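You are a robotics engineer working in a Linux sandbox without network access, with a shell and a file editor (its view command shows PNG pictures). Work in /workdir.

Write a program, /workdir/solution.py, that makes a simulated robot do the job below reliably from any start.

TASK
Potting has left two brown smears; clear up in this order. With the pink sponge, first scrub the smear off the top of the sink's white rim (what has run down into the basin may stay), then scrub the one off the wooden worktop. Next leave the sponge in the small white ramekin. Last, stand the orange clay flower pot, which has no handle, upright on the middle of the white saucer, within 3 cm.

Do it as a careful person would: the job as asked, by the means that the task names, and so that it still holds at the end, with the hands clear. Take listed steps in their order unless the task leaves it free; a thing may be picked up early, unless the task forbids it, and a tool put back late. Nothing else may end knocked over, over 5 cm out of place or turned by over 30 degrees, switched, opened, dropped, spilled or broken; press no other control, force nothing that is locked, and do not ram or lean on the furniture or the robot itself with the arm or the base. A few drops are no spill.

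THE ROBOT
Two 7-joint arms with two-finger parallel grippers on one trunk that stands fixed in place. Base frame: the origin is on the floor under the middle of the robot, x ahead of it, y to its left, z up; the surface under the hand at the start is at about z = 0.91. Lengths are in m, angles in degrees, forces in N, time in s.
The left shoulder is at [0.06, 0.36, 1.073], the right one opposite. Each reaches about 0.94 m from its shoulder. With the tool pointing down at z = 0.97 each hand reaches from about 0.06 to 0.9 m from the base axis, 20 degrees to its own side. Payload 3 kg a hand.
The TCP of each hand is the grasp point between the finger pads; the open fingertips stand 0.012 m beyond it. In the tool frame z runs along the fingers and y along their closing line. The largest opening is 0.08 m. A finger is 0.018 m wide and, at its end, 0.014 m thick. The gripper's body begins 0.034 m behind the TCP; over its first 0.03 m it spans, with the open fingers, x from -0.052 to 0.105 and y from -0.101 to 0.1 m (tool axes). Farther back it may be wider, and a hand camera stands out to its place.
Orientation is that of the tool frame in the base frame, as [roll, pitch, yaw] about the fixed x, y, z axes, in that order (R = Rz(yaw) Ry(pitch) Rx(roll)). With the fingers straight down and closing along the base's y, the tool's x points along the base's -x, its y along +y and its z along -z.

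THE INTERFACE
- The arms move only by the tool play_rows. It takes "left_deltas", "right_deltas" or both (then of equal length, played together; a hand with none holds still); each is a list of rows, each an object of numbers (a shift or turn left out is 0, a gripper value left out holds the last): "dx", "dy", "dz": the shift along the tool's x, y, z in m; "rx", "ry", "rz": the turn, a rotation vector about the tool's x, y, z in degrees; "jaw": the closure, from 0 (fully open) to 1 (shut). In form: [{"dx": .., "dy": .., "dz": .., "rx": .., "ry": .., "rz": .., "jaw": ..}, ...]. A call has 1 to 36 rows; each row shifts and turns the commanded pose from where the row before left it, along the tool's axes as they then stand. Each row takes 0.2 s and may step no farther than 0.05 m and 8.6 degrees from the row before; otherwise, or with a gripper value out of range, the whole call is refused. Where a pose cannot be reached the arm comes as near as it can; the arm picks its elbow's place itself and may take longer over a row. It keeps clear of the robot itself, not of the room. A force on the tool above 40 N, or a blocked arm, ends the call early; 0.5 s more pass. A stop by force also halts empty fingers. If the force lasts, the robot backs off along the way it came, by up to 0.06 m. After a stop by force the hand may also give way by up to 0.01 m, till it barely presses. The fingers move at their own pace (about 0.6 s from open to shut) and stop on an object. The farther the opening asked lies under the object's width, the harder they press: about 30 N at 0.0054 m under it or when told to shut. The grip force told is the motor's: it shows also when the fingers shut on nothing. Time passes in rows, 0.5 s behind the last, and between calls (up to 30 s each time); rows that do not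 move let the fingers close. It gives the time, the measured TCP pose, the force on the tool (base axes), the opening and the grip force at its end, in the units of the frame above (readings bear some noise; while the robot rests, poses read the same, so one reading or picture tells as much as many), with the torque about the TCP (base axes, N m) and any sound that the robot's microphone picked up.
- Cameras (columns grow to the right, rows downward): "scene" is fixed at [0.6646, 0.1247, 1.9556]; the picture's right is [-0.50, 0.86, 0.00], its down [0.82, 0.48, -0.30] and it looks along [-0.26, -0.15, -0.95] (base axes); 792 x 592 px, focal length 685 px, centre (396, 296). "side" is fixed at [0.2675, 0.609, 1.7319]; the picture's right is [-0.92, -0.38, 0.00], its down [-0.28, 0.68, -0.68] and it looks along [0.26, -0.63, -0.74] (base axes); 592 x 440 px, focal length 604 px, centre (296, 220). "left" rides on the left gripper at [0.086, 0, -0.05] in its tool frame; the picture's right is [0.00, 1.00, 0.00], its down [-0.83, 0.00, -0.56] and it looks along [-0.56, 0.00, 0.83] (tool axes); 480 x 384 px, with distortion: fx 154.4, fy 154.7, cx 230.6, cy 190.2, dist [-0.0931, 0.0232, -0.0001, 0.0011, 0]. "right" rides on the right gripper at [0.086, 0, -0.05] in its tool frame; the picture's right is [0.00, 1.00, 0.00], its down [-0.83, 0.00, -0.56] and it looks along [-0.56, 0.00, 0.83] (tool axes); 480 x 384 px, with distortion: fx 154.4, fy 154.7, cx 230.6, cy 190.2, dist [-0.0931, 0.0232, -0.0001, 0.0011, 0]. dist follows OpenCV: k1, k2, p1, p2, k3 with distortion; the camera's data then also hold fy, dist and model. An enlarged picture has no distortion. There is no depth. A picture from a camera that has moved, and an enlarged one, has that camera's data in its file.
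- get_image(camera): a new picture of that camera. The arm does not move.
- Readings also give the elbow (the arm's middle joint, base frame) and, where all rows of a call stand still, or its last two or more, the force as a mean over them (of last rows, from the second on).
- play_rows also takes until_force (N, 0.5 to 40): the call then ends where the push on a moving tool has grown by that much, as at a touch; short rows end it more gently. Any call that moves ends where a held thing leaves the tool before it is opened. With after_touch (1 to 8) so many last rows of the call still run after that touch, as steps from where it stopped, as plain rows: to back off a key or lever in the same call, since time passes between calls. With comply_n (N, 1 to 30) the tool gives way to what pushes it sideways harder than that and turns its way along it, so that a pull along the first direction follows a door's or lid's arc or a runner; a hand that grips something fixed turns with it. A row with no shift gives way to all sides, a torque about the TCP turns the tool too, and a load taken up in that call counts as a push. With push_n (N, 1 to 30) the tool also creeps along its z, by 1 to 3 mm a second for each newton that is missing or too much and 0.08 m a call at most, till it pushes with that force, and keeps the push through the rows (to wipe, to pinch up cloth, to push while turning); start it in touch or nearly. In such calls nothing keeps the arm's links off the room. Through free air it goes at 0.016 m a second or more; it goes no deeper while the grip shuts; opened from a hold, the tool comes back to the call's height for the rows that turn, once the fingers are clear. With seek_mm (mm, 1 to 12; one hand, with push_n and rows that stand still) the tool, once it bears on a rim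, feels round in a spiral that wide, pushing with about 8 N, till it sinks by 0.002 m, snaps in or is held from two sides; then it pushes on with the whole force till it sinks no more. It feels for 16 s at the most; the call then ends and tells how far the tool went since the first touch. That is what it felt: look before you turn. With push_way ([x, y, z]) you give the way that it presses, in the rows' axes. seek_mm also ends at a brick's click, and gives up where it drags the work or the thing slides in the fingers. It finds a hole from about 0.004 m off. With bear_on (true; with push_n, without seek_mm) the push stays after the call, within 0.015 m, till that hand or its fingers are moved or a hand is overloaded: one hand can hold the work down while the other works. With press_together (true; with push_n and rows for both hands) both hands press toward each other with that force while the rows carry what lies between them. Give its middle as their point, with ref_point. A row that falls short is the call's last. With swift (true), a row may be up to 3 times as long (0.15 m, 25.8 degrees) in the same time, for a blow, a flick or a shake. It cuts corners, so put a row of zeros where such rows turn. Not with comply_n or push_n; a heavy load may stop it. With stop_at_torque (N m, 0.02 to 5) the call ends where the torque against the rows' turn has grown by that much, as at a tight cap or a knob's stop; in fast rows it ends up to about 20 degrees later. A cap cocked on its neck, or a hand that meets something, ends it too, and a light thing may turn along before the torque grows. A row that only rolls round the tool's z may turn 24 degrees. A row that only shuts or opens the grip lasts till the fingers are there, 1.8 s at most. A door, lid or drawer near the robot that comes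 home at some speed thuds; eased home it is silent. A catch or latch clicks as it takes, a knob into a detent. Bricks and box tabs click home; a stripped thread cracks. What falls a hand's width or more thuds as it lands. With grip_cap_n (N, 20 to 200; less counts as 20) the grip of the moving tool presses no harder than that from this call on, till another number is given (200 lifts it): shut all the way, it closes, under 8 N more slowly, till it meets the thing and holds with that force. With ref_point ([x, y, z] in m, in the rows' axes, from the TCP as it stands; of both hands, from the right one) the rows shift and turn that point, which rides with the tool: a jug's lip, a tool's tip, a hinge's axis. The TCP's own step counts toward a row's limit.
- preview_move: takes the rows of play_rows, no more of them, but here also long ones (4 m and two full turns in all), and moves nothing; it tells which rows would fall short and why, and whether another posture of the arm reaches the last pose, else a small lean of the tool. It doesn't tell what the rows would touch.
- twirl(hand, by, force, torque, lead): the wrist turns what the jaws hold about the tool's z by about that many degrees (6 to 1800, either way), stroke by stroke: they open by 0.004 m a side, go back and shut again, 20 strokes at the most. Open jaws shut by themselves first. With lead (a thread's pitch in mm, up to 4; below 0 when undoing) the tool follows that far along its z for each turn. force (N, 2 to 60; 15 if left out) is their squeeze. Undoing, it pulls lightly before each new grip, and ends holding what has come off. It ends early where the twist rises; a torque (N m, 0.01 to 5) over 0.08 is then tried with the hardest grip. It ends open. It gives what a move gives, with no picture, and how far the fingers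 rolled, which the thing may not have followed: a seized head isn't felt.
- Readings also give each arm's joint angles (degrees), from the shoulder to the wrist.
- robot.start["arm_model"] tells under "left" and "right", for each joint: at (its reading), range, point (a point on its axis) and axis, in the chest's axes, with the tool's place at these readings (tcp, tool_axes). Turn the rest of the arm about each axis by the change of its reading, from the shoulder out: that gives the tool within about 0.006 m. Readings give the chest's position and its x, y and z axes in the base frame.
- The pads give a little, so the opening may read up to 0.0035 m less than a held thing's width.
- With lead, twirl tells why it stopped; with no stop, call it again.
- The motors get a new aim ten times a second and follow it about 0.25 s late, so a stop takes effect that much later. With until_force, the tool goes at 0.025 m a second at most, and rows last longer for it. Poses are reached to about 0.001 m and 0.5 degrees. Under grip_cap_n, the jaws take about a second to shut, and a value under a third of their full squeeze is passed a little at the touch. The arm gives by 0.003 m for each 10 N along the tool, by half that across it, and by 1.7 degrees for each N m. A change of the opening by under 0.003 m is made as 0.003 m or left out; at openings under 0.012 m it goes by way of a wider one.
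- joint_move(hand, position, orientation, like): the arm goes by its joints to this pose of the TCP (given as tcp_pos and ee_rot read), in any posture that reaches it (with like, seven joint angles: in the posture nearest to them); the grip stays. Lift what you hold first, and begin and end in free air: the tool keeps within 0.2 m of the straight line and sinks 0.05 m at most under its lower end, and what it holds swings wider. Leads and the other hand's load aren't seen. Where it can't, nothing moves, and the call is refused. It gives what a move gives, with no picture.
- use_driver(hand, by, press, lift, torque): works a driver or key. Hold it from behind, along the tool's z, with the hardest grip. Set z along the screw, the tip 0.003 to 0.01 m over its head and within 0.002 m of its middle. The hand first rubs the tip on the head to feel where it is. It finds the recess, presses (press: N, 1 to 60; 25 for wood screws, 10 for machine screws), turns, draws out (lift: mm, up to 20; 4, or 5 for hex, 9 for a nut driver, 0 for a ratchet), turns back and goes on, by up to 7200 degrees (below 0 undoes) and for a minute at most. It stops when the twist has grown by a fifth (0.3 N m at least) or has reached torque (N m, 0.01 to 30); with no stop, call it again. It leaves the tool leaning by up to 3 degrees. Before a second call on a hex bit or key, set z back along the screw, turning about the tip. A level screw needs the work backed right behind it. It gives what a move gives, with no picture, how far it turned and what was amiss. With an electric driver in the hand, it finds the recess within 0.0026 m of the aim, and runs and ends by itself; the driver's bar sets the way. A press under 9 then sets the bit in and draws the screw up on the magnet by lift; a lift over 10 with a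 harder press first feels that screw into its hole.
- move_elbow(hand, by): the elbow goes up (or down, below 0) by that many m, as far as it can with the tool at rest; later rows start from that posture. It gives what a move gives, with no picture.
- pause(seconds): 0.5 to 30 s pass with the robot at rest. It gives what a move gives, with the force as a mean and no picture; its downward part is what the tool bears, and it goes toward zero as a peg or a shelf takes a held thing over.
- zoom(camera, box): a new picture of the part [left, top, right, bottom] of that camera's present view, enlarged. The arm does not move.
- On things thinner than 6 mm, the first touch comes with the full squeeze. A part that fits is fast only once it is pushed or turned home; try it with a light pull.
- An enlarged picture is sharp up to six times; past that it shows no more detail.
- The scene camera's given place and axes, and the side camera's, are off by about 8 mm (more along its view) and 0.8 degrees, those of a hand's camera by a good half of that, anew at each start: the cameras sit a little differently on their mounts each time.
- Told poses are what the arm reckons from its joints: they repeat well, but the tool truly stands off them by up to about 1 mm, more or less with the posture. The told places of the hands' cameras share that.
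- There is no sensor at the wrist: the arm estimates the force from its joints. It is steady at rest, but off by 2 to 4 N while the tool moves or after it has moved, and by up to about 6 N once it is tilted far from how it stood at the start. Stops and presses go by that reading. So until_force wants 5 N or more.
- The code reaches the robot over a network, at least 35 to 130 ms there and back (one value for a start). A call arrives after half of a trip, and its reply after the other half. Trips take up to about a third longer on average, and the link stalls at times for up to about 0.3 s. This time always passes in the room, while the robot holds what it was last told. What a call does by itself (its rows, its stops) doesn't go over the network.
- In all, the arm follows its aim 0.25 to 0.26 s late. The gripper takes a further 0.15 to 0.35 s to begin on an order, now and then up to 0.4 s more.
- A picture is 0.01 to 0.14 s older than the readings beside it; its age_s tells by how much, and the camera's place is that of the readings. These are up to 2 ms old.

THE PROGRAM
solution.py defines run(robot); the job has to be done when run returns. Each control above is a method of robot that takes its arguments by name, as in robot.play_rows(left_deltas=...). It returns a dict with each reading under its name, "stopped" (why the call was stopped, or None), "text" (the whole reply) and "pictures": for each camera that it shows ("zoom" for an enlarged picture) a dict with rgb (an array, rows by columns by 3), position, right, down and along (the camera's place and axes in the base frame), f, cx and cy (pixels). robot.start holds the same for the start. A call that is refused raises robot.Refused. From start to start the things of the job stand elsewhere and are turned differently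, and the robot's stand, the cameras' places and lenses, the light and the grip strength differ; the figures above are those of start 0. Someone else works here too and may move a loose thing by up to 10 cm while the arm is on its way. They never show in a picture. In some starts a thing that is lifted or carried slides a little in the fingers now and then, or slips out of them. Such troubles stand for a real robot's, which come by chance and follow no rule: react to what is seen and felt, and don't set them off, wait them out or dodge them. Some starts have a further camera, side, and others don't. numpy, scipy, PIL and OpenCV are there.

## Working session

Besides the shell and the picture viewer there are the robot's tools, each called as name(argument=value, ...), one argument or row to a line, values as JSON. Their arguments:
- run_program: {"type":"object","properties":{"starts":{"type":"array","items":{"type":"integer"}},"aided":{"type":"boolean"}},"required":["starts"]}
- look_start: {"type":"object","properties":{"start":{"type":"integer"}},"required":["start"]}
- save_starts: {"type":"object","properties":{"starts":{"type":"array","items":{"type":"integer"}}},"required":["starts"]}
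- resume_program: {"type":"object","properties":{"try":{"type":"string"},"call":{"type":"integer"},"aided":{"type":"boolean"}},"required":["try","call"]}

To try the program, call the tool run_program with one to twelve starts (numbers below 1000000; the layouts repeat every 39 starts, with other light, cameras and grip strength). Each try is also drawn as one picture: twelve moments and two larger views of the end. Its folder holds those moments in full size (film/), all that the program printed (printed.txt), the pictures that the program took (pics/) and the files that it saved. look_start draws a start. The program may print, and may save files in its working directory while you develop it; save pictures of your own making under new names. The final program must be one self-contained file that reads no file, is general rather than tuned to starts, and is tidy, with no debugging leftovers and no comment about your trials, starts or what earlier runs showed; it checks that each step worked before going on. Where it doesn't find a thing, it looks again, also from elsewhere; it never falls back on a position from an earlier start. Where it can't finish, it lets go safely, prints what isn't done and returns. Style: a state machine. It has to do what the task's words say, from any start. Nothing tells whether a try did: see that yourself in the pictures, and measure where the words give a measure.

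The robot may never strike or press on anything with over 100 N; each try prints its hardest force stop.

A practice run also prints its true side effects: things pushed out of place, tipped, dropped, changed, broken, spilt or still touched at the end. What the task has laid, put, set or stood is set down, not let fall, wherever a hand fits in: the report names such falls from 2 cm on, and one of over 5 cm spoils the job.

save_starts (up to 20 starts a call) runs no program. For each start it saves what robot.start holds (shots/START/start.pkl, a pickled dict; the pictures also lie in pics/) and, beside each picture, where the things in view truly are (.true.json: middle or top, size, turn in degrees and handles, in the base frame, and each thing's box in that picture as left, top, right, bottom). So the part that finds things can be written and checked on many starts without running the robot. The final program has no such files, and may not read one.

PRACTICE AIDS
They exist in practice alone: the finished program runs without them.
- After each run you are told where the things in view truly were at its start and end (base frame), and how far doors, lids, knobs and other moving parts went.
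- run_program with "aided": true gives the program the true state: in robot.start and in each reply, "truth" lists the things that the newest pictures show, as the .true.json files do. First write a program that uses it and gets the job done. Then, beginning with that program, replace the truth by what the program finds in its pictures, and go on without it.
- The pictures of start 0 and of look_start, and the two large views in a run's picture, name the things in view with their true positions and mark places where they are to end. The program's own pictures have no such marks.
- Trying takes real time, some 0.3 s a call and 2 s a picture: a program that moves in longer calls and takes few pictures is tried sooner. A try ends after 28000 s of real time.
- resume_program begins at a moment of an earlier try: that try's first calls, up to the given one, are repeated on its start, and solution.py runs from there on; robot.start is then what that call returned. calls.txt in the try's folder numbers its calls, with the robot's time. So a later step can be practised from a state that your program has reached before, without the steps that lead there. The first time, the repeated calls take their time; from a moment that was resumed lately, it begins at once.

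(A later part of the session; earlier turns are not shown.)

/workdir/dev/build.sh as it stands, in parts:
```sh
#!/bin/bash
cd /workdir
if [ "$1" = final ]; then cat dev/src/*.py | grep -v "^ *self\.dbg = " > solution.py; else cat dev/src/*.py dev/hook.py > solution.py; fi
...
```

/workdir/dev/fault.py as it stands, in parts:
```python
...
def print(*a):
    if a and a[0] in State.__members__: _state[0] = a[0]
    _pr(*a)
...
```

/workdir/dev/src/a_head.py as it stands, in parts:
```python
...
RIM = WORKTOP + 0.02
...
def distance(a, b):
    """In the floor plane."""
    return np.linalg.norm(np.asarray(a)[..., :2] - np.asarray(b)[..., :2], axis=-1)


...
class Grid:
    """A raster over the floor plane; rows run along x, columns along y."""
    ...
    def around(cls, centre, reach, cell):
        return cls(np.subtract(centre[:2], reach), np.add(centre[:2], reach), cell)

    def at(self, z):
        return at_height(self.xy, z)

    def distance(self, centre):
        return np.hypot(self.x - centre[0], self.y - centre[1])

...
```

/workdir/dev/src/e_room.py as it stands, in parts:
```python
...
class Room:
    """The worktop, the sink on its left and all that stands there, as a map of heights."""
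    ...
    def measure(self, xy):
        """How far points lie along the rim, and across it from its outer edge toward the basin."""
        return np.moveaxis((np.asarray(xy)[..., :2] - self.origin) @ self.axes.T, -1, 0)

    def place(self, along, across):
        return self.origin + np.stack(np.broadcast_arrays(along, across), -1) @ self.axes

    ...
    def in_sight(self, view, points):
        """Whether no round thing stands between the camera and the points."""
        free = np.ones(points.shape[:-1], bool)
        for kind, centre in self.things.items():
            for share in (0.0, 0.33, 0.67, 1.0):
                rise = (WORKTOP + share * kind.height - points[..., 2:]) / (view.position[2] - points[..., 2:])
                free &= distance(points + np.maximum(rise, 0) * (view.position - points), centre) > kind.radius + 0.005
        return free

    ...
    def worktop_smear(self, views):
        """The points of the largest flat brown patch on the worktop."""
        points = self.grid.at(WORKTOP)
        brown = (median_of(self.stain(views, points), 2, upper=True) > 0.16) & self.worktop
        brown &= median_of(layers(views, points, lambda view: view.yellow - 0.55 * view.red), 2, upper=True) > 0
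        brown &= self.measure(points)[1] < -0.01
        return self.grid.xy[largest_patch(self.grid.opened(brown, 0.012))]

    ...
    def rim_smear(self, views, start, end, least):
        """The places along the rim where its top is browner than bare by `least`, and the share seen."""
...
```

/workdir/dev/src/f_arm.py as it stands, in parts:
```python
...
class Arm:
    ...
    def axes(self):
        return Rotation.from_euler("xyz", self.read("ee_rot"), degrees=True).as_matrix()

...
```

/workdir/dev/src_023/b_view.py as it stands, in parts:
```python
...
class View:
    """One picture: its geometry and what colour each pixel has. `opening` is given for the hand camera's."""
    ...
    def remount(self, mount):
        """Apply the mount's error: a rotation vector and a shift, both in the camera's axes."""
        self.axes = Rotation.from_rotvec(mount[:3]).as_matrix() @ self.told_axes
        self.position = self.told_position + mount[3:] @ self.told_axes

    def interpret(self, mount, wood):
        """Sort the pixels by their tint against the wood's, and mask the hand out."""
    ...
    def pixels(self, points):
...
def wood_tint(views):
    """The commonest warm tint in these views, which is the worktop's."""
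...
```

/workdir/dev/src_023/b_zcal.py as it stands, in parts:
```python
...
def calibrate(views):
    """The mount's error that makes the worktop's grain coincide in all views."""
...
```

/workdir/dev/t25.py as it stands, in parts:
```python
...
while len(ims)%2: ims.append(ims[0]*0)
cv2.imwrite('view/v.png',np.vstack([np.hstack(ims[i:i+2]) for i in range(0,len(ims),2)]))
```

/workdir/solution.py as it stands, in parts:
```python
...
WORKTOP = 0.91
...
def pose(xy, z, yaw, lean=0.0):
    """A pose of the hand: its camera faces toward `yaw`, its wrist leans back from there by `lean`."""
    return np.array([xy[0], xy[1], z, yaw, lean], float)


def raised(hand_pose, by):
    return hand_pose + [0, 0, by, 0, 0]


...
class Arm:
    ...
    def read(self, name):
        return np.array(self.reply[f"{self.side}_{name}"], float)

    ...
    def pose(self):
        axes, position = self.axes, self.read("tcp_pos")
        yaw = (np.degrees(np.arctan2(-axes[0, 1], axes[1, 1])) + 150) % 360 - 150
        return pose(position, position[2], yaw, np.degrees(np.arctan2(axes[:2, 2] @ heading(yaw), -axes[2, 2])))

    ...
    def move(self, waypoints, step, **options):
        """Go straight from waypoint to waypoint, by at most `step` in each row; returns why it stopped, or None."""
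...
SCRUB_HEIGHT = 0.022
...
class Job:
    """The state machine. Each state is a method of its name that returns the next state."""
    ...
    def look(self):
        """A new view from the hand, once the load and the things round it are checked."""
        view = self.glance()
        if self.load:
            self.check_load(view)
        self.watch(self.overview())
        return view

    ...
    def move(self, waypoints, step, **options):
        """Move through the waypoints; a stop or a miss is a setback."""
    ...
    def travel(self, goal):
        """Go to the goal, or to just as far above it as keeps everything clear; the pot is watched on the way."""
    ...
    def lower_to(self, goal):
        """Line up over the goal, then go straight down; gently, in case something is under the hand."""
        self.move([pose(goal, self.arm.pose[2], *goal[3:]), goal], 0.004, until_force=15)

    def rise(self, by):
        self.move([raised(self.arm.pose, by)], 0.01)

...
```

```bash
cd /workdir && cat > dev/ba.py <<'E'
import sys,glob,json,re,cv2,numpy as np
sys.path.insert(0,'/workdir'); import solution as S
def load(p):
    d=json.load(open(p[:-4]+'.json')); d['rgb']=cv2.imread(p)[:,:,::-1].copy(); return d
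def ortho(d,g,z):
    v=S.View(d); w=v.pixels(g.at(z)).astype(np.float32)
    return cv2.remap(d['rgb'],w,None,cv2.INTER_CUBIC)[::-1,::-1]
tiles=[]
for run in sys.argv[1:]:
    fs=sorted(glob.glob(run+'/pics/*_right.png')); P=[load(f) for f in fs]
    op=0.08
    vs=[S.View(p,op) for p in P[1:7]]; wood=S.wood_tint(vs)
    m=S.calibrate([v.interpret(np.zeros(6),wood) for v in vs]); room=S.Room([v.interpret(m,wood) for v in vs])
    rs,_=room.rim_smear(vs,room.front,room.back-0.14,0.15); ws=room.worktop_smear(vs)
    rc=room.place((rs.min()+rs.max())/2,0.015); wc=ws.mean(axis=0)
    row=[]
    for c,z in ((rc,S.RIM),(wc,S.WORKTOP)):
        g=S.Grid.around(c,0.07,0.0007)
        def q(p):  # closeness, with the point on the camera side of the fingers
            v=S.View(p); px=v.pixels(np.array([[*c,z]]))[0]; d=np.linalg.norm(v.position-[*c,z])
            ok=40<px[0]<440 and 25<px[1]<200 and (np.array([*c,z])-v.position)@v.axes[2]>0
            return d/max((v.position[2]-z)/d,0.05) if ok else 9
        before=min(P[1:7],key=q)
        # pictures taken once the hand has scrubbed there (camera has been lowest over that place)
        calls=[int(f.split('/')[-1][:3]) for f in fs]
        first=[i for i,p in enumerate(P) if i>7 and q(p)<0.3 and S.distance(np.array(p['position'])+np.array(p['along'])*0.09-0*0,c)<0.2]
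        brown=lambda p: np.mean(ortho(p,g,z)[80:120,80:120].astype(float))
        n=len(P); late=sorted(range(7,n),key=lambda i:q(P[i]))
        row.append(ortho(before,g,z))
        row.append((g,z,late,q))
    # index of the look after the rim scrub: the hand at RIM+0.055, 0.05 beside the rim
    tcp=lambda p: np.array(p['position'])[2]-0.05
    ir=max(i for i,p in enumerate(P) if abs(tcp(p)-(S.RIM+0.055))<0.004 and q is not None and abs(room.measure(np.array(p['position']))[1]+0.136)<0.012 and abs(room.measure(np.array(p['position']))[0]-(rs.min()+rs.max())/2)<0.012)
    g,z,_,_=row[1]; a1=ortho(P[ir],g,z)
    g,z,_,qq=row[3]; a2=ortho(P[ir+2],g,z); a3=ortho(P[-1],g,z)
    t=np.hstack([row[0],a1,row[2],a2,a3])[:,:,::-1].copy()
    cv2.putText(t,run.split('start')[-1],(3,16),0,0.55,(0,255,0),2)
    tiles.append(t)
h=min(t.shape[0] for t in tiles); w=min(t.shape[1] for t in tiles)
cv2.imwrite('view/v.png',np.vstack([t[:h,:w] for t in tiles]))
E
python3 dev/ba.py runs/025_start{88..93} && cp view/v.png view/ba1.png && python3 dev/ba.py runs/025_start{94..99} && cp view/v.png view/ba2.png && echo ok
```

```text
Traceback (most recent call last):
  File "/workdir/dev/ba.py", line 33, in <module>
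    ir=max(i for i,p in enumerate(P) if abs(tcp(p)-(S.RIM+0.055))<0.004 and q is not None and abs(room.measure(np.array(p['position']))[1]+0.136)<0.012 and abs(room.measure(np.array(p['position']))[0]-(rs.min()+rs.max())/2)<0.012)
ValueError: max() iterable argument is empty
```

```bash
cd /workdir && python3 - <<'E'
import glob,json,numpy as np
for f in sorted(glob.glob('runs/025_start90/pics/*_right.json')):
    d=json.load(open(f)); print(f[-14:-11],np.round(d['position'],3),np.round(d['along'],2))
E
```

```text
000 [ 0.381 -0.282  1.255] [ 0.57 -0.   -0.82]
004 [ 0.313 -0.22   1.26 ] [ 0.57 -0.   -0.82]
007 [ 0.534 -0.079  1.26 ] [ 0.56  0.01 -0.83]
009 [0.64  0.045 1.239] [ 0.   -0.57 -0.82]
012 [ 0.479 -0.014  1.24 ] [ 0.   -0.56 -0.83]
014 [0.38  0.086 1.239] [-0.   -0.56 -0.83]
016 [ 0.294 -0.     1.241] [ 0.56 -0.   -0.83]
019 [ 0.415 -0.061  1.09 ] [ 0.49 -0.29 -0.83]
025 [0.432 0.016 1.016] [ 0.   -0.56 -0.83]
028 [0.433 0.016 0.986] [-0.   -0.56 -0.83]
032 [0.432 0.016 1.   ] [-0.   -0.56 -0.83]
035 [0.381 0.101 1.022] [ 0.   -0.56 -0.83]
044 [0.382 0.035 1.035] [-0.   -0.57 -0.82]
049 [ 0.255 -0.233  1.   ] [ 0.49  0.28 -0.82]
060 [ 0.321 -0.181  1.03 ] [ 0.57 -0.01 -0.82]
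065 [0.6   0.016 1.049] [ 0.14 -0.54 -0.83]
068 [0.6   0.015 1.037] [ 0.15 -0.54 -0.83]
071 [0.6   0.015 1.019] [ 0.14 -0.55 -0.82]
078 [0.603 0.004 1.048] [ 0.14 -0.55 -0.83]
086 [ 0.612 -0.048  1.075] [ 0.28 -0.48 -0.83]
091 [ 0.528 -0.142  1.11 ] [ 0.28 -0.49 -0.83]
096 [ 0.452 -0.19   1.048] [ 0.78  0.28 -0.55]
099 [ 0.452 -0.189  1.025] [ 0.78  0.29 -0.56]
102 [ 0.452 -0.189  0.991] [ 0.79  0.28 -0.55]
106 [ 0.452 -0.189  1.006] [ 0.78  0.29 -0.55]
109 [ 0.494 -0.177  1.005] [ 0.79  0.28 -0.55]
111 [ 0.546 -0.159  1.005] [ 0.79  0.28 -0.55]
113 [ 0.588 -0.147  1.009] [ 0.79  0.28 -0.55]
115 [ 0.631 -0.133  1.024] [ 0.78  0.28 -0.55]
118 [ 0.673 -0.121  1.026] [ 0.78  0.28 -0.55]
120 [ 0.715 -0.107  1.024] [ 0.79  0.28 -0.55]
121 [ 0.715 -0.107  1.024] [ 0.79  0.28 -0.55]
124 [ 0.715 -0.105  1.018] [ 0.79  0.28 -0.55]
127 [ 0.714 -0.105  1.014] [ 0.79  0.28 -0.55]
135 [ 0.701 -0.102  1.136] [ 0.76 -0.   -0.65]
139 [ 0.52  -0.064  1.269] [ 0.   -0.56 -0.83]
```

```bash
cd /workdir && sed -i 's/\[1\]+0.136)/[1]-0.036)/; s/a2=ortho(P\[ir+2\],g,z)/a2=ortho(P[ir+2],g,z)/' dev/ba.py && python3 dev/ba.py runs/025_start{88..93} && cp view/v.png view/ba1.png && python3 dev/ba.py runs/025_start{94..99} && cp view/v.png view/ba2.png && echo ok
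```

```text
Traceback (most recent call last):
  File "/workdir/dev/ba.py", line 36, in <module>
    t=np.hstack([row[0],a1,row[2],a2,a3])[:,:,::-1].copy()
      ~~~~~~~~~^^^^^^^^^^^^^^^^^^^^^^^^^^
ValueError: all the input array dimensions except for the concatenation axis must match exactly, but along dimension 0, the array at index 0 has size 201 and the array at index 2 has size 200
```

```bash
cd /workdir && sed -i 's/cv2.INTER_CUBIC)\[::-1,::-1\]/cv2.INTER_CUBIC)[:200,:200][::-1,::-1]/' dev/ba.py && python3 dev/ba.py runs/025_start{88..93} && cp view/v.png view/ba1.png && python3 dev/ba.py runs/025_start{94..99} && cp view/v.png view/ba2.png && echo ok
```

```text
ok
```

View /workdir/view/ba1.png

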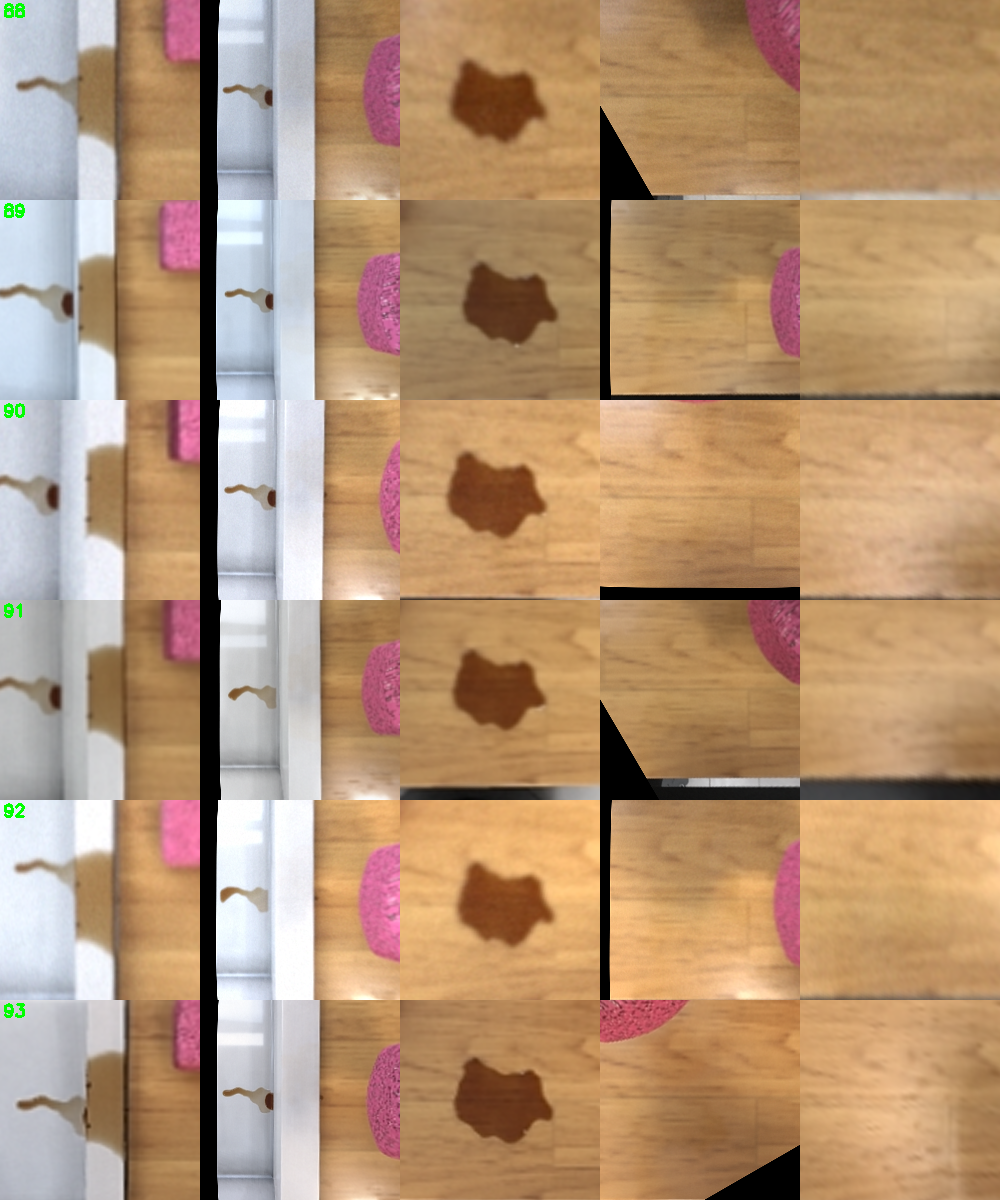

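View /workdir/view/ba2.png

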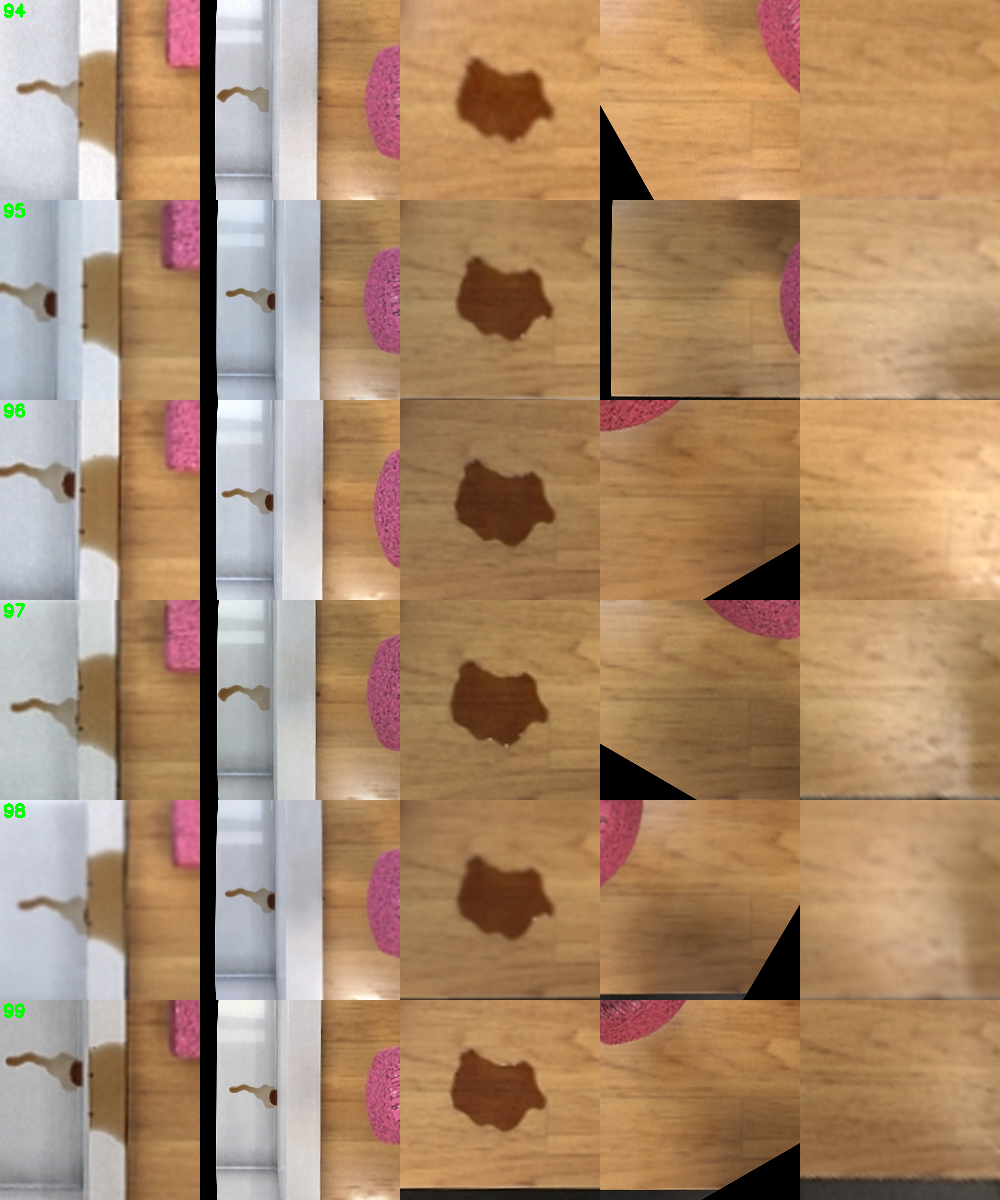

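```bash
cd /workdir && cat > dev/ba2.py <<'E'
import sys,glob,json,cv2,numpy as np
sys.path.insert(0,'/workdir'); import solution as S
def load(p):
    d=json.load(open(p[:-4]+'.json')); d['rgb']=cv2.imread(p)[:,:,::-1].copy(); d['n']=p[-13:-10]; return d
rows=[]
for run in sys.argv[1:]:
    P=[load(f) for f in sorted(glob.glob(run+'/pics/*_right.png'))]
    vs=[S.View(p,0.08) for p in P[1:7]]; wood=S.wood_tint(vs)
    m=S.calibrate([v.interpret(np.zeros(6),wood) for v in vs]); room=S.Room([v.interpret(m,wood) for v in vs])
    rs,_=room.rim_smear(vs,room.front,room.back-0.14,0.15); mid=(rs.min()+rs.max())/2
    c=room.place(mid,-0.005); g=S.Grid.around(c,0.04,0.0003)
    near=[p for p in P[7:] if np.linalg.norm(np.array(p['position'])-[*c,0.92])<0.2]
    ir=max(i for i,p in enumerate(P) if abs(p['position'][2]-0.05-0.985)<0.004 and abs(room.measure(np.array(p['position']))[1]-0.036)<0.012 and abs(room.measure(np.array(p['position']))[0]-mid)<0.012)
    t=[]
    for p in [P[ir-4],P[ir-3],P[ir],P[ir+1],P[ir+2]]:
        v=S.View(p); v.remount(m)
        im=cv2.remap(p['rgb'],v.pixels(g.at(S.WORKTOP)).astype(np.float32),None,cv2.INTER_CUBIC)[:260,:260][::-1,::-1,::-1].copy()
        cv2.putText(im,run[-2:]+' '+p['n'],(3,16),0,0.55,(0,255,0),2); t.append(im)
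    rows.append(np.hstack(t))
cv2.imwrite('view/v.png',np.vstack(rows))
E
python3 dev/ba2.py runs/025_start{90,93,94,96}
```

```text
(no output)
```

View /workdir/view/v.png

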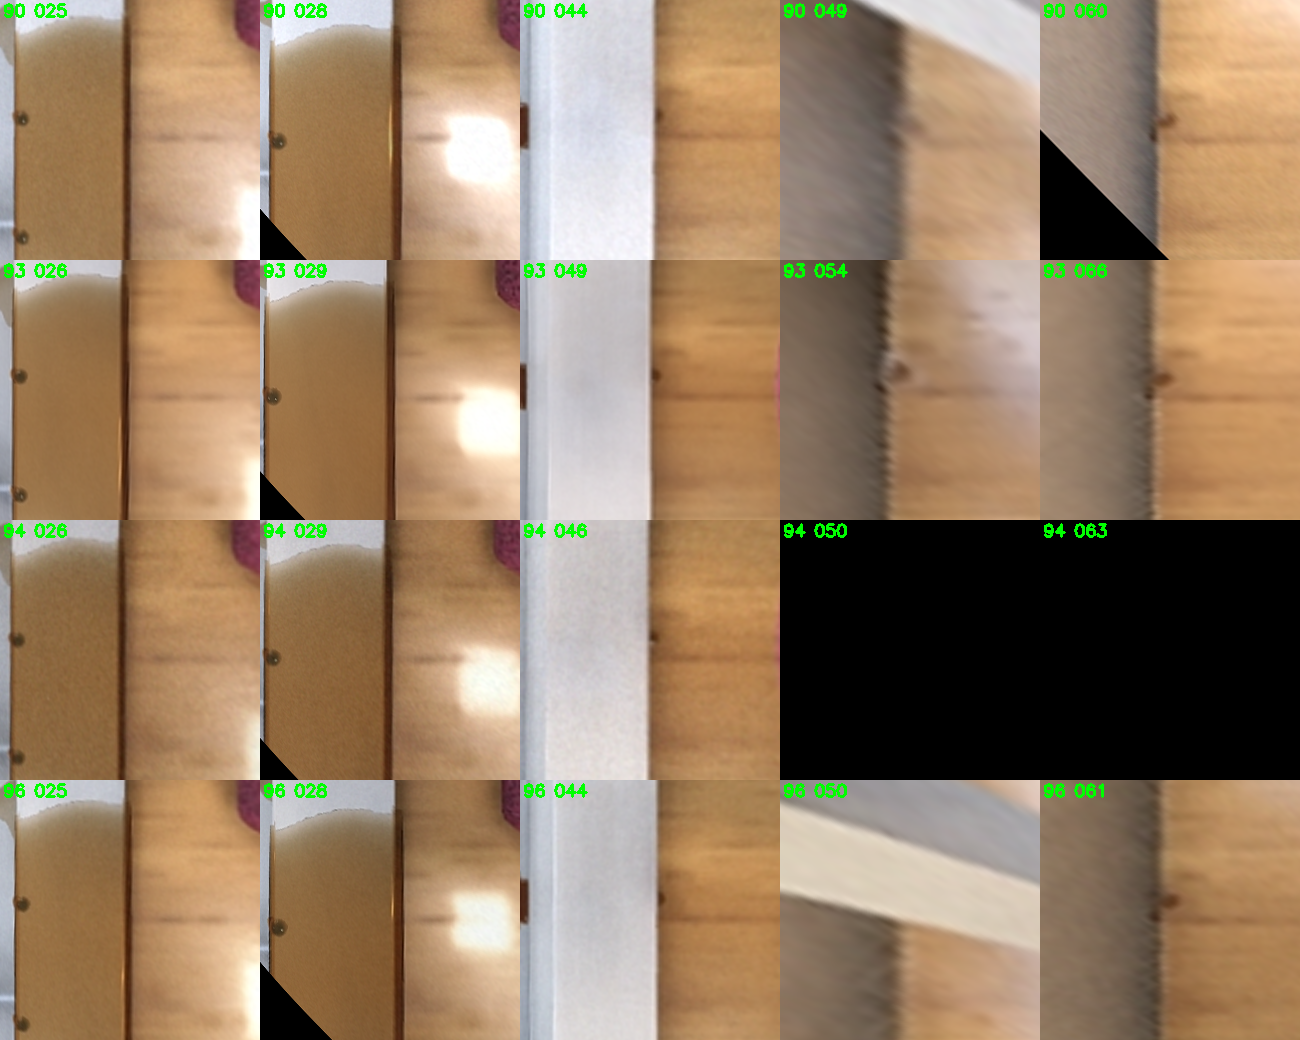

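```bash
cd /workdir; cat > dev/ba3.py <<'E'
import sys,glob,json,cv2,numpy as np
sys.path.insert(0,'/workdir'); import solution as S
def load(p):
    d=json.load(open(p[:-4]+'.json')); d['rgb']=cv2.imread(p)[:,:,::-1].copy(); d['n']=p.split('/')[-1][:-4]; return d
rows=[]
for run in sys.argv[1:]:
    P=[load(f) for f in sorted(glob.glob(run+'/pics/*_right.png'))]
    vs=[S.View(p,0.08) for p in P[1:7]]; wood=S.wood_tint(vs)
    m=S.calibrate([v.interpret(np.zeros(6),wood) for v in vs]); room=S.Room([v.interpret(m,wood) for v in vs])
    rs,_=room.rim_smear(vs,room.front,room.back-0.14,0.15); mid=(rs.min()+rs.max())/2
    c=room.place(mid,-0.005); g=S.Grid.around(c,0.04,0.0003)
    ir=max(i for i,p in enumerate(P) if abs(p['position'][2]-0.05-0.985)<0.004 and abs(room.measure(np.array(p['position']))[1]-0.036)<0.012 and abs(room.measure(np.array(p['position']))[0]-mid)<0.012)
    t=[]
    for p in [P[1],P[6],P[7],P[ir+2],P[ir+1]]:
        v=S.View(p); v.remount(m)
        im=cv2.remap(p['rgb'],v.pixels(g.at(S.WORKTOP)).astype(np.float32),None,cv2.INTER_CUBIC)[:260,:260][::-1,::-1,::-1].copy()
        cv2.putText(im,run[-2:]+' '+p['n'],(3,16),0,0.55,(0,255,0),2); t.append(im)
    rows.append(np.hstack(t))
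cv2.imwrite('view/v.png',np.vstack(rows))
E
python3 dev/ba3.py runs/025_start{90,93,96,97}
```

```text
(no output)
```

View /workdir/view/v.png

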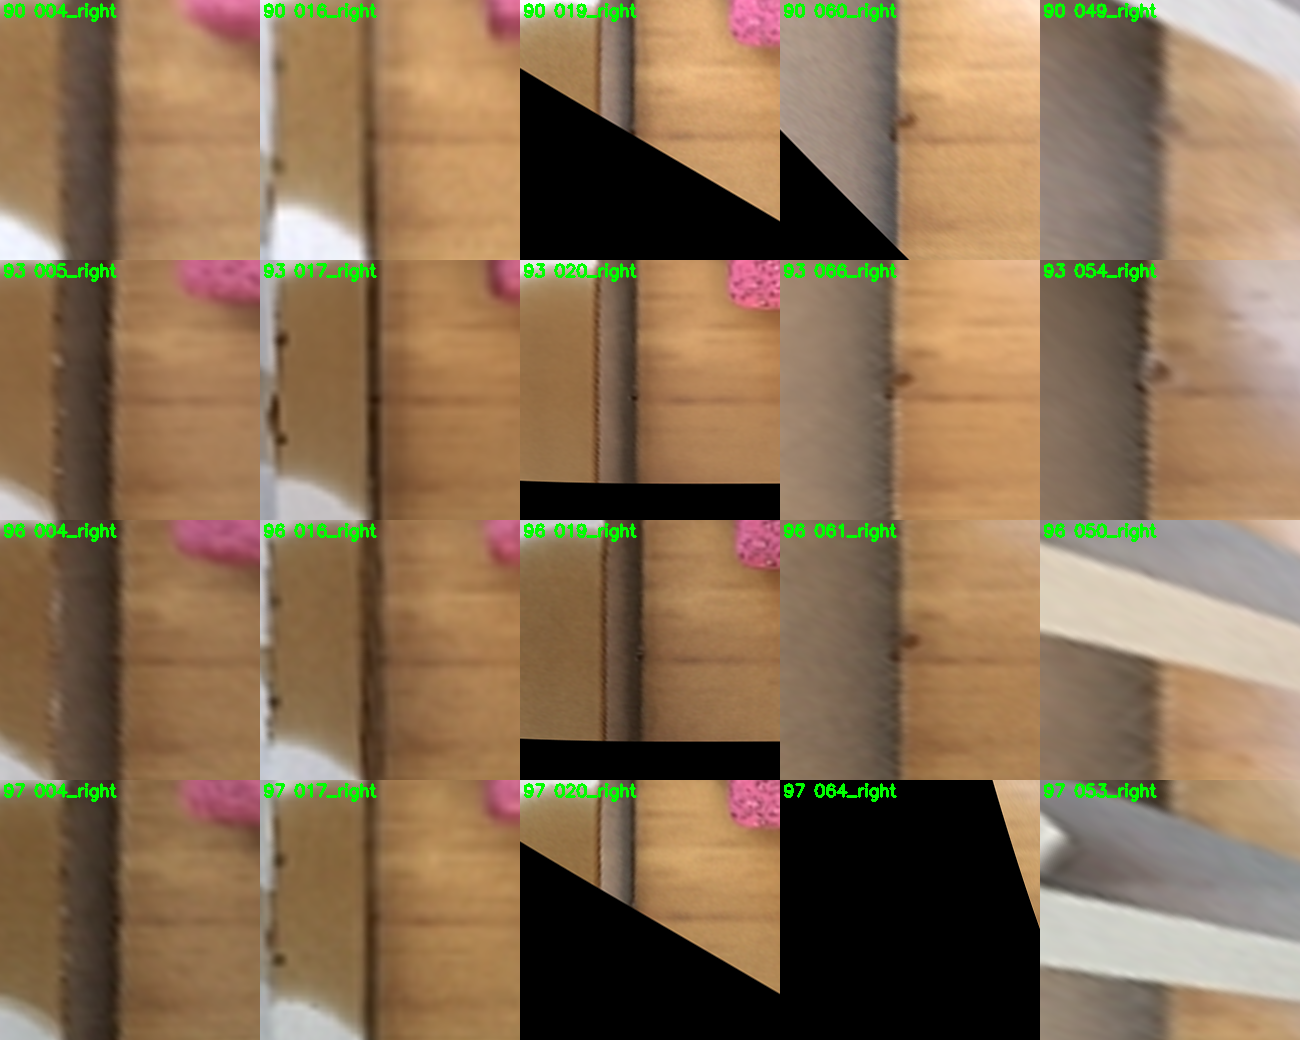

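```bash
cd /workdir && cat > dev/ba4.py <<'E'
import sys,glob,json,cv2,numpy as np
sys.path.insert(0,'/workdir'); import solution as S
def load(p):
    d=json.load(open(p[:-4]+'.json')); d['rgb']=cv2.imread(p)[:,:,::-1].copy(); d['n']=p.split('/')[-1][:3]; return d
rows=[]
for run in sys.argv[1:]:
    P=[load(f) for f in sorted(glob.glob(run+'/pics/*_right.png'))]
    vs=[S.View(p,0.08) for p in P[1:7]]; wood=S.wood_tint(vs)
    m=S.calibrate([v.interpret(np.zeros(6),wood) for v in vs]); room=S.Room([v.interpret(m,wood) for v in vs])
    rs,_=room.rim_smear(vs,room.front,room.back-0.14,0.15); mid=(rs.min()+rs.max())/2
    c=room.place(mid,-0.003); g=S.Grid.around(c,0.025,0.0003); c3=np.array([*c,S.WORKTOP])
    ir=max(i for i,p in enumerate(P) if abs(p['position'][2]-0.05-0.985)<0.004 and abs(room.measure(np.array(p['position']))[1]-0.036)<0.012 and abs(room.measure(np.array(p['position']))[0]-mid)<0.012)
    def q(p):
        v=S.View(p); px=v.pixels(c3[None])[0]; d=np.linalg.norm(v.position-c3)
        ok=8<px[0]<472 and 8<px[1]<250 and (c3-v.position)@v.axes[2]>0.02 and room.measure(v.position)[1]<0.012
        return d/max((v.position[2]-S.WORKTOP)/d,0.05)**0.5 if ok else 9
    t=[]
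    for p in sorted(P[1:ir],key=q)[:2]+[P[ir]]+sorted(P[ir+1:],key=q)[:2]:
        v=S.View(p); v.remount(m)
        im=cv2.remap(p['rgb'],v.pixels(g.at(S.WORKTOP)).astype(np.float32),None,cv2.INTER_CUBIC)[:160,:160][::-1,::-1,::-1].copy()
        cv2.putText(im,run[-2:]+' '+p['n'],(3,16),0,0.5,(0,255,0),1); t.append(im)
    rows.append(np.hstack(t))
n=len(rows)//2
cv2.imwrite('view/v.png',np.hstack([np.vstack(rows[:n]),np.zeros((160*n,10,3),np.uint8),np.vstack(rows[n:])]))
E
python3 dev/ba4.py runs/025_start{90,93,94,95,96,97,88,89,91,92,98,99}
```

```text
(no output)
```

View /workdir/view/v.png

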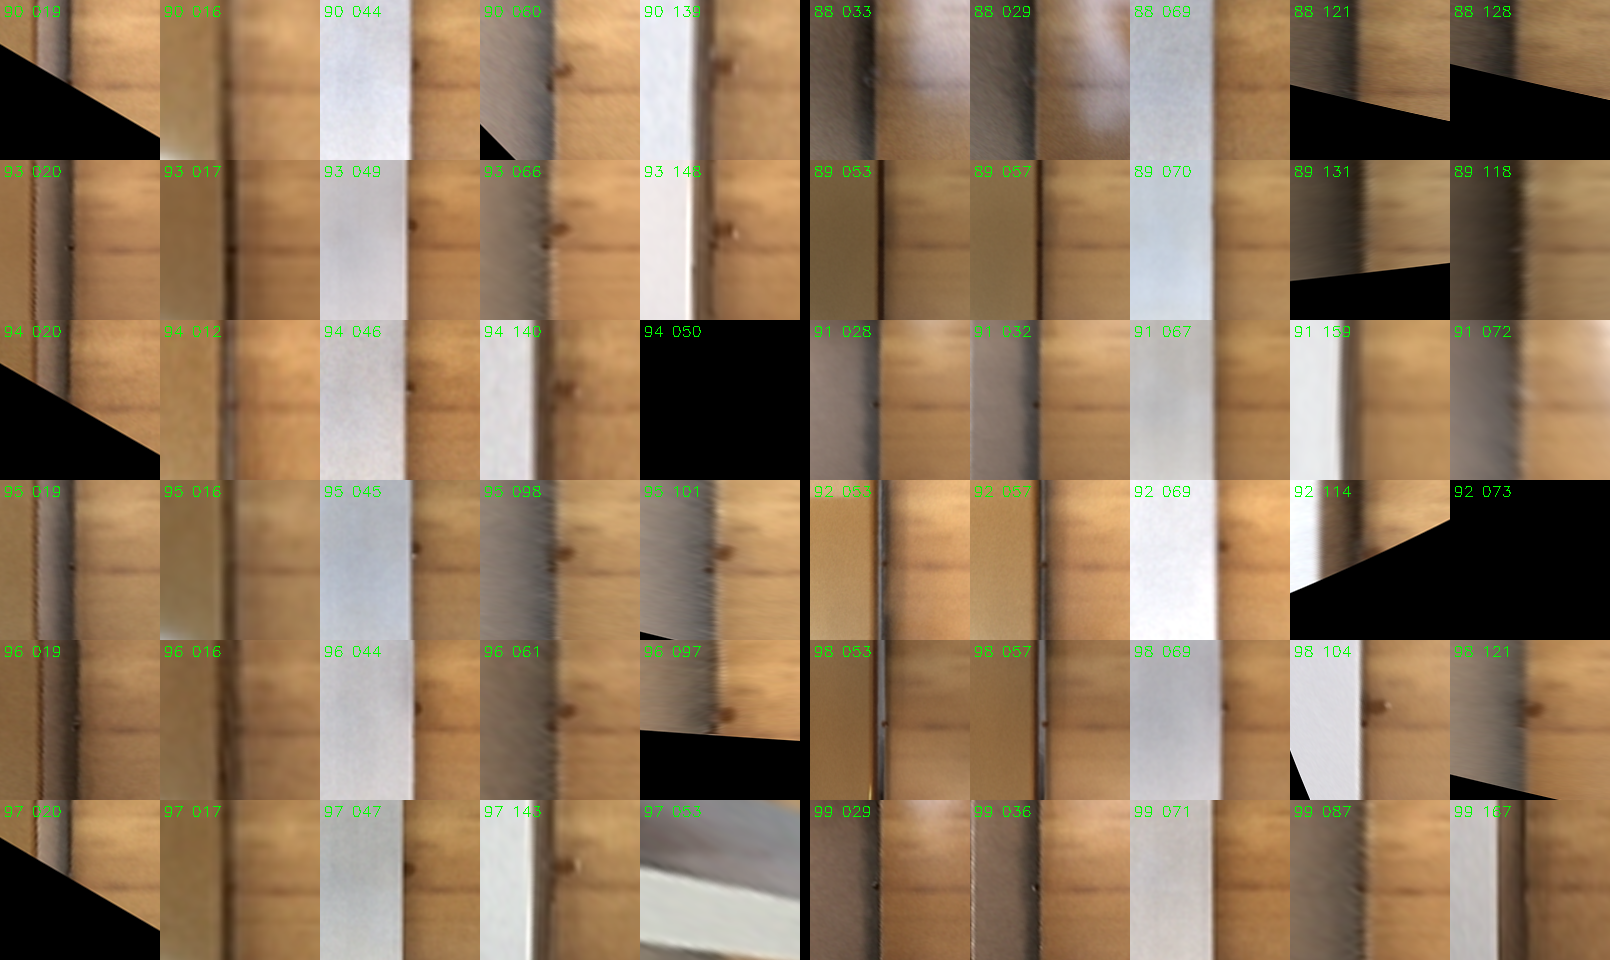

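```bash
cd /workdir
cat dev/mkfault.py; sed -n 1,30p dev/fault.py; cat dev/hook.py | head -40
```

```text
# usage: python3 dev/mkfault.py "{start: [fault,...]}"  -> appends the fault hook to solution.py
import sys,pickle
F=eval(sys.argv[1]); M={}
for s,fs in F.items():
    d=pickle.load(open('/workdir/shots/%d/start.pkl'%s,'rb')); M['%.3f %.3f'%tuple(d['right_tcp_pos'][:2])]=fs
assert len(M)==len(F)
open('/workdir/solution.py','a').write('\n_FAULTS = %r\n'%M+open('/workdir/dev/fault.py').read())


# ---- fault injection (dev only)
_F = {}
def _arm_faults(robot):
    key = '%.3f %.3f' % tuple(robot.start['right_tcp_pos'][:2])
    _F['list'] = [dict(f) for f in _FAULTS.get(key, [])]; _log('faults', _F['list'])
_state = [None]
_pr = print
def print(*a):
    if a and a[0] in State.__members__: _state[0] = a[0]
    _pr(*a)
_play3 = Arm.play
def _play4(self, rows, **o):
    j = _J[0]
    for f in _F.get('list', []):
        if f['what'] != 'drop' or f.get('done') or f['state'] != _state[0] or self.side != 'right' or 'dx' not in rows[0]: continue
        f['n'] = f.get('n', 0) + 1
        if f['n'] < f.get('call', 1): continue
        if 'near' in f:
            P = self.read('tcp_pos').copy(); A = self.axes; hit = None
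            foot = j.load.points.reshape(3, -1, 3).mean(axis=1)[0]
            for i, r in enumerate(rows):
                P = P + A @ [r['dx'], r['dy'], r['dz']]; A = A @ Rotation.from_rotvec([r['rx'], r['ry'], r['rz']], degrees=True).as_matrix()
                if distance(P + A @ foot, j.room.things[SAUCER]) < f['near']: hit = i; break
            if hit is None: continue
            f['at'] = (hit + 1.01) / len(rows)
        f['done'] = True
        if f['what'] == 'drop':
            k = max(1, int(len(rows) * f['at'])); _play3(self, rows[:k], **o)


# ---- dev hook (not part of the final file)
import builtins, pickle, traceback, time as _t
np.set_printoptions(precision=4, suppress=True, linewidth=200)
_LOG = open('log.txt', 'w')
_J = [None]; _N = [0]; _T = {}
def _log(*a):
    builtins.print(*a, file=_LOG, flush=True)
def print(*a):
    j = _J[0]; _log('%6.1f' % j.arm.reply['clock'], *a)
def _short(v):
    if isinstance(v, np.ndarray) and v.size > 8: return 'arr%s med|.|=%.3f max=%.3f' % (v.shape, np.median(np.abs(v)), v.max())
    return str(v).replace('\n', ' ').replace('array', '')
def _setattr(self, k, v):
    if k == 'dbg' and isinstance(v, tuple) and len(v) == 2 and isinstance(v[0], str) and v[1] < .03: return
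    if k == 'dbg':
        fr = traceback.extract_stack()[-2]; _log('         dbg', fr.name, _short(v))
        if isinstance(v, np.ndarray) and v.ndim == 2: np.save('map%03d_%s.npy' % (_N[0], fr.name), v.astype(np.float32))
    object.__setattr__(self, k, v)
Job.__setattr__ = _setattr; Room.__setattr__ = _setattr
def _picture(self):
    r = self.robot.get_image(camera='right'); _N[0] += 1
    s = ''
    for t in r.get('truth') or []:
        n = t['name']
        if n in ('pink sponge', 'ramekin', 'flower pot', 'saucer'):
            c = np.array(t['centre'])
            if n not in _T or np.linalg.norm(c - _T[n]) > .0025: s += ' %s%s%s' % (n[-6:], t['centre'], ' tilt %s' % t['tilt'] if t.get('tilt') else '')
            _T[n] = c
    pickle.dump(dict(pic=r['pictures']['right'], read=dict(self.arm.reply, pictures=None, truth=r.get('truth')), mount=self.mount, wood=self.wood), open('v%03d.pkl' % _N[0], 'wb'))
    _log('       pic', _N[0], np.round(self.arm.pose, 3).tolist(), 'op', self.arm.opening, 'gf', self.arm.read('grip_force'), 'F', self.arm.read('force'), 'elb', np.round(self.arm.read('elbow'), 2), s)
    return View(r['pictures']['right'], self.arm.opening)
Job.picture = _picture
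_sight = Room.sight
def _sight2(self, kind, views, near=None):
    f = _sight(self, kind, views, near)
    _log('         sight', kind.name, None if f is None else (np.round(f, 4).tolist(), 'err', np.round((f - _T[kind.name][:2]) * 1000, 1).tolist() if kind.name in _T else ''))
    return f
Room.sight = _sight2
```

```bash
cd /workdir && for d in runs/02[0-4]_start*; do s=${d##*start}; [ $s -ge 40 ] || continue; f=$d/log.txt; [ -f $f ] || continue; if ! grep -q -E "LAY_SPONGE|setback" $f; then echo -n "$((s%39)) "; fi; done; echo; ls shots | sort -n | tr '\n' ' '
```

```text
1 3 5 7 8 12 15 16 18 19 22 25 27 29 32 33 34 36 37 38 0 1 3 4 5 6 7 8 
0 1 2 3 4 5 6 7 8 9 10 11 12 13 14 15 16 17 18 19 20 21 22 23 24 25 26 27 28 29 30 31 32 33 34 35 36 37 38 39 
```

```bash
cd /workdir && cat > dev/exp_drop.py <<'E'


# ---- experiment (dev only)
def _foot(self, tag):
    room = self.room; mid = (self.rim_smear.min() + self.rim_smear.max()) / 2
    c = room.place(mid, -0.003)
    self.travel(pose(room.place(mid + 0.075, -0.03), RIM + 0.05, room.yaw))
    pic = self.robot.get_image(camera='right')['pictures']['right']; v = View(pic); v.remount(self.mount)
    g = Grid.around(c, 0.06, 0.0003)
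    im = cv2.remap(np.asarray(pic['rgb']), v.pixels(g.at(WORKTOP)).astype(np.float32), None, cv2.INTER_CUBIC)[:400, 60:300][::-1, ::-1, ::-1].copy()
    cv2.putText(im, tag, (3, 16), 0, 0.5, (0, 255, 0), 1); cv2.imwrite('foot_%s.png' % tag, im)
def _scrub(self, state, strokes, surface):
    kind = _KINDS['%.3f %.3f' % tuple(self.robot.start['right_tcp_pos'][:2])]
    strokes = np.array(strokes); strokes[:, 2] = surface + SCRUB_HEIGHT
    if kind == 'end':
        way = (strokes[2] - strokes[1]) / distance(strokes[2], strokes[1])
        strokes[0] = strokes[1] - 0.012 * way
    self.travel(raised(strokes[0], 0.02)); self.look()
    if kind == 'dab':
        self.lower_to(strokes[0]); self.rise(0.02); _foot(self, kind + '0')
        self.travel(raised(strokes[0], 0.02))
    if kind == 'slow':
        self.move([raised(strokes[0], 0.009)], 0.004); self.move([strokes[0]], 0.0004)
    else:
        self.lower_to(strokes[0])
    if kind == 'dwell':
        self.robot.pause(seconds=3)
    if kind == 'end':
        self.move([strokes[2]], 0.004)
    self.move(strokes[1:], 0.0125); self.rise(0.02); _foot(self, kind)
    raise SystemError
Job.scrub = _scrub
def run(robot):
    try: Job(robot).run()
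    except SystemError: pass
E
python3 - <<'E'
import pickle
K=dict(zip((12,15,16,18,19,22,25,27),('dab','dab','slow','slow','dwell','dwell','end','end')))
M={'%.3f %.3f'%tuple(pickle.load(open('/workdir/shots/%d/start.pkl'%s,'rb'))['right_tcp_pos'][:2]):k for s,k in K.items()}
open('/workdir/solution.py','w').write(open('/workdir/dev/final_025.py').read()+'\n_KINDS=%r\n'%M+open('/workdir/dev/exp_drop.py').read())
E
python3 -m py_compile solution.py
```

```text
(no output)
```

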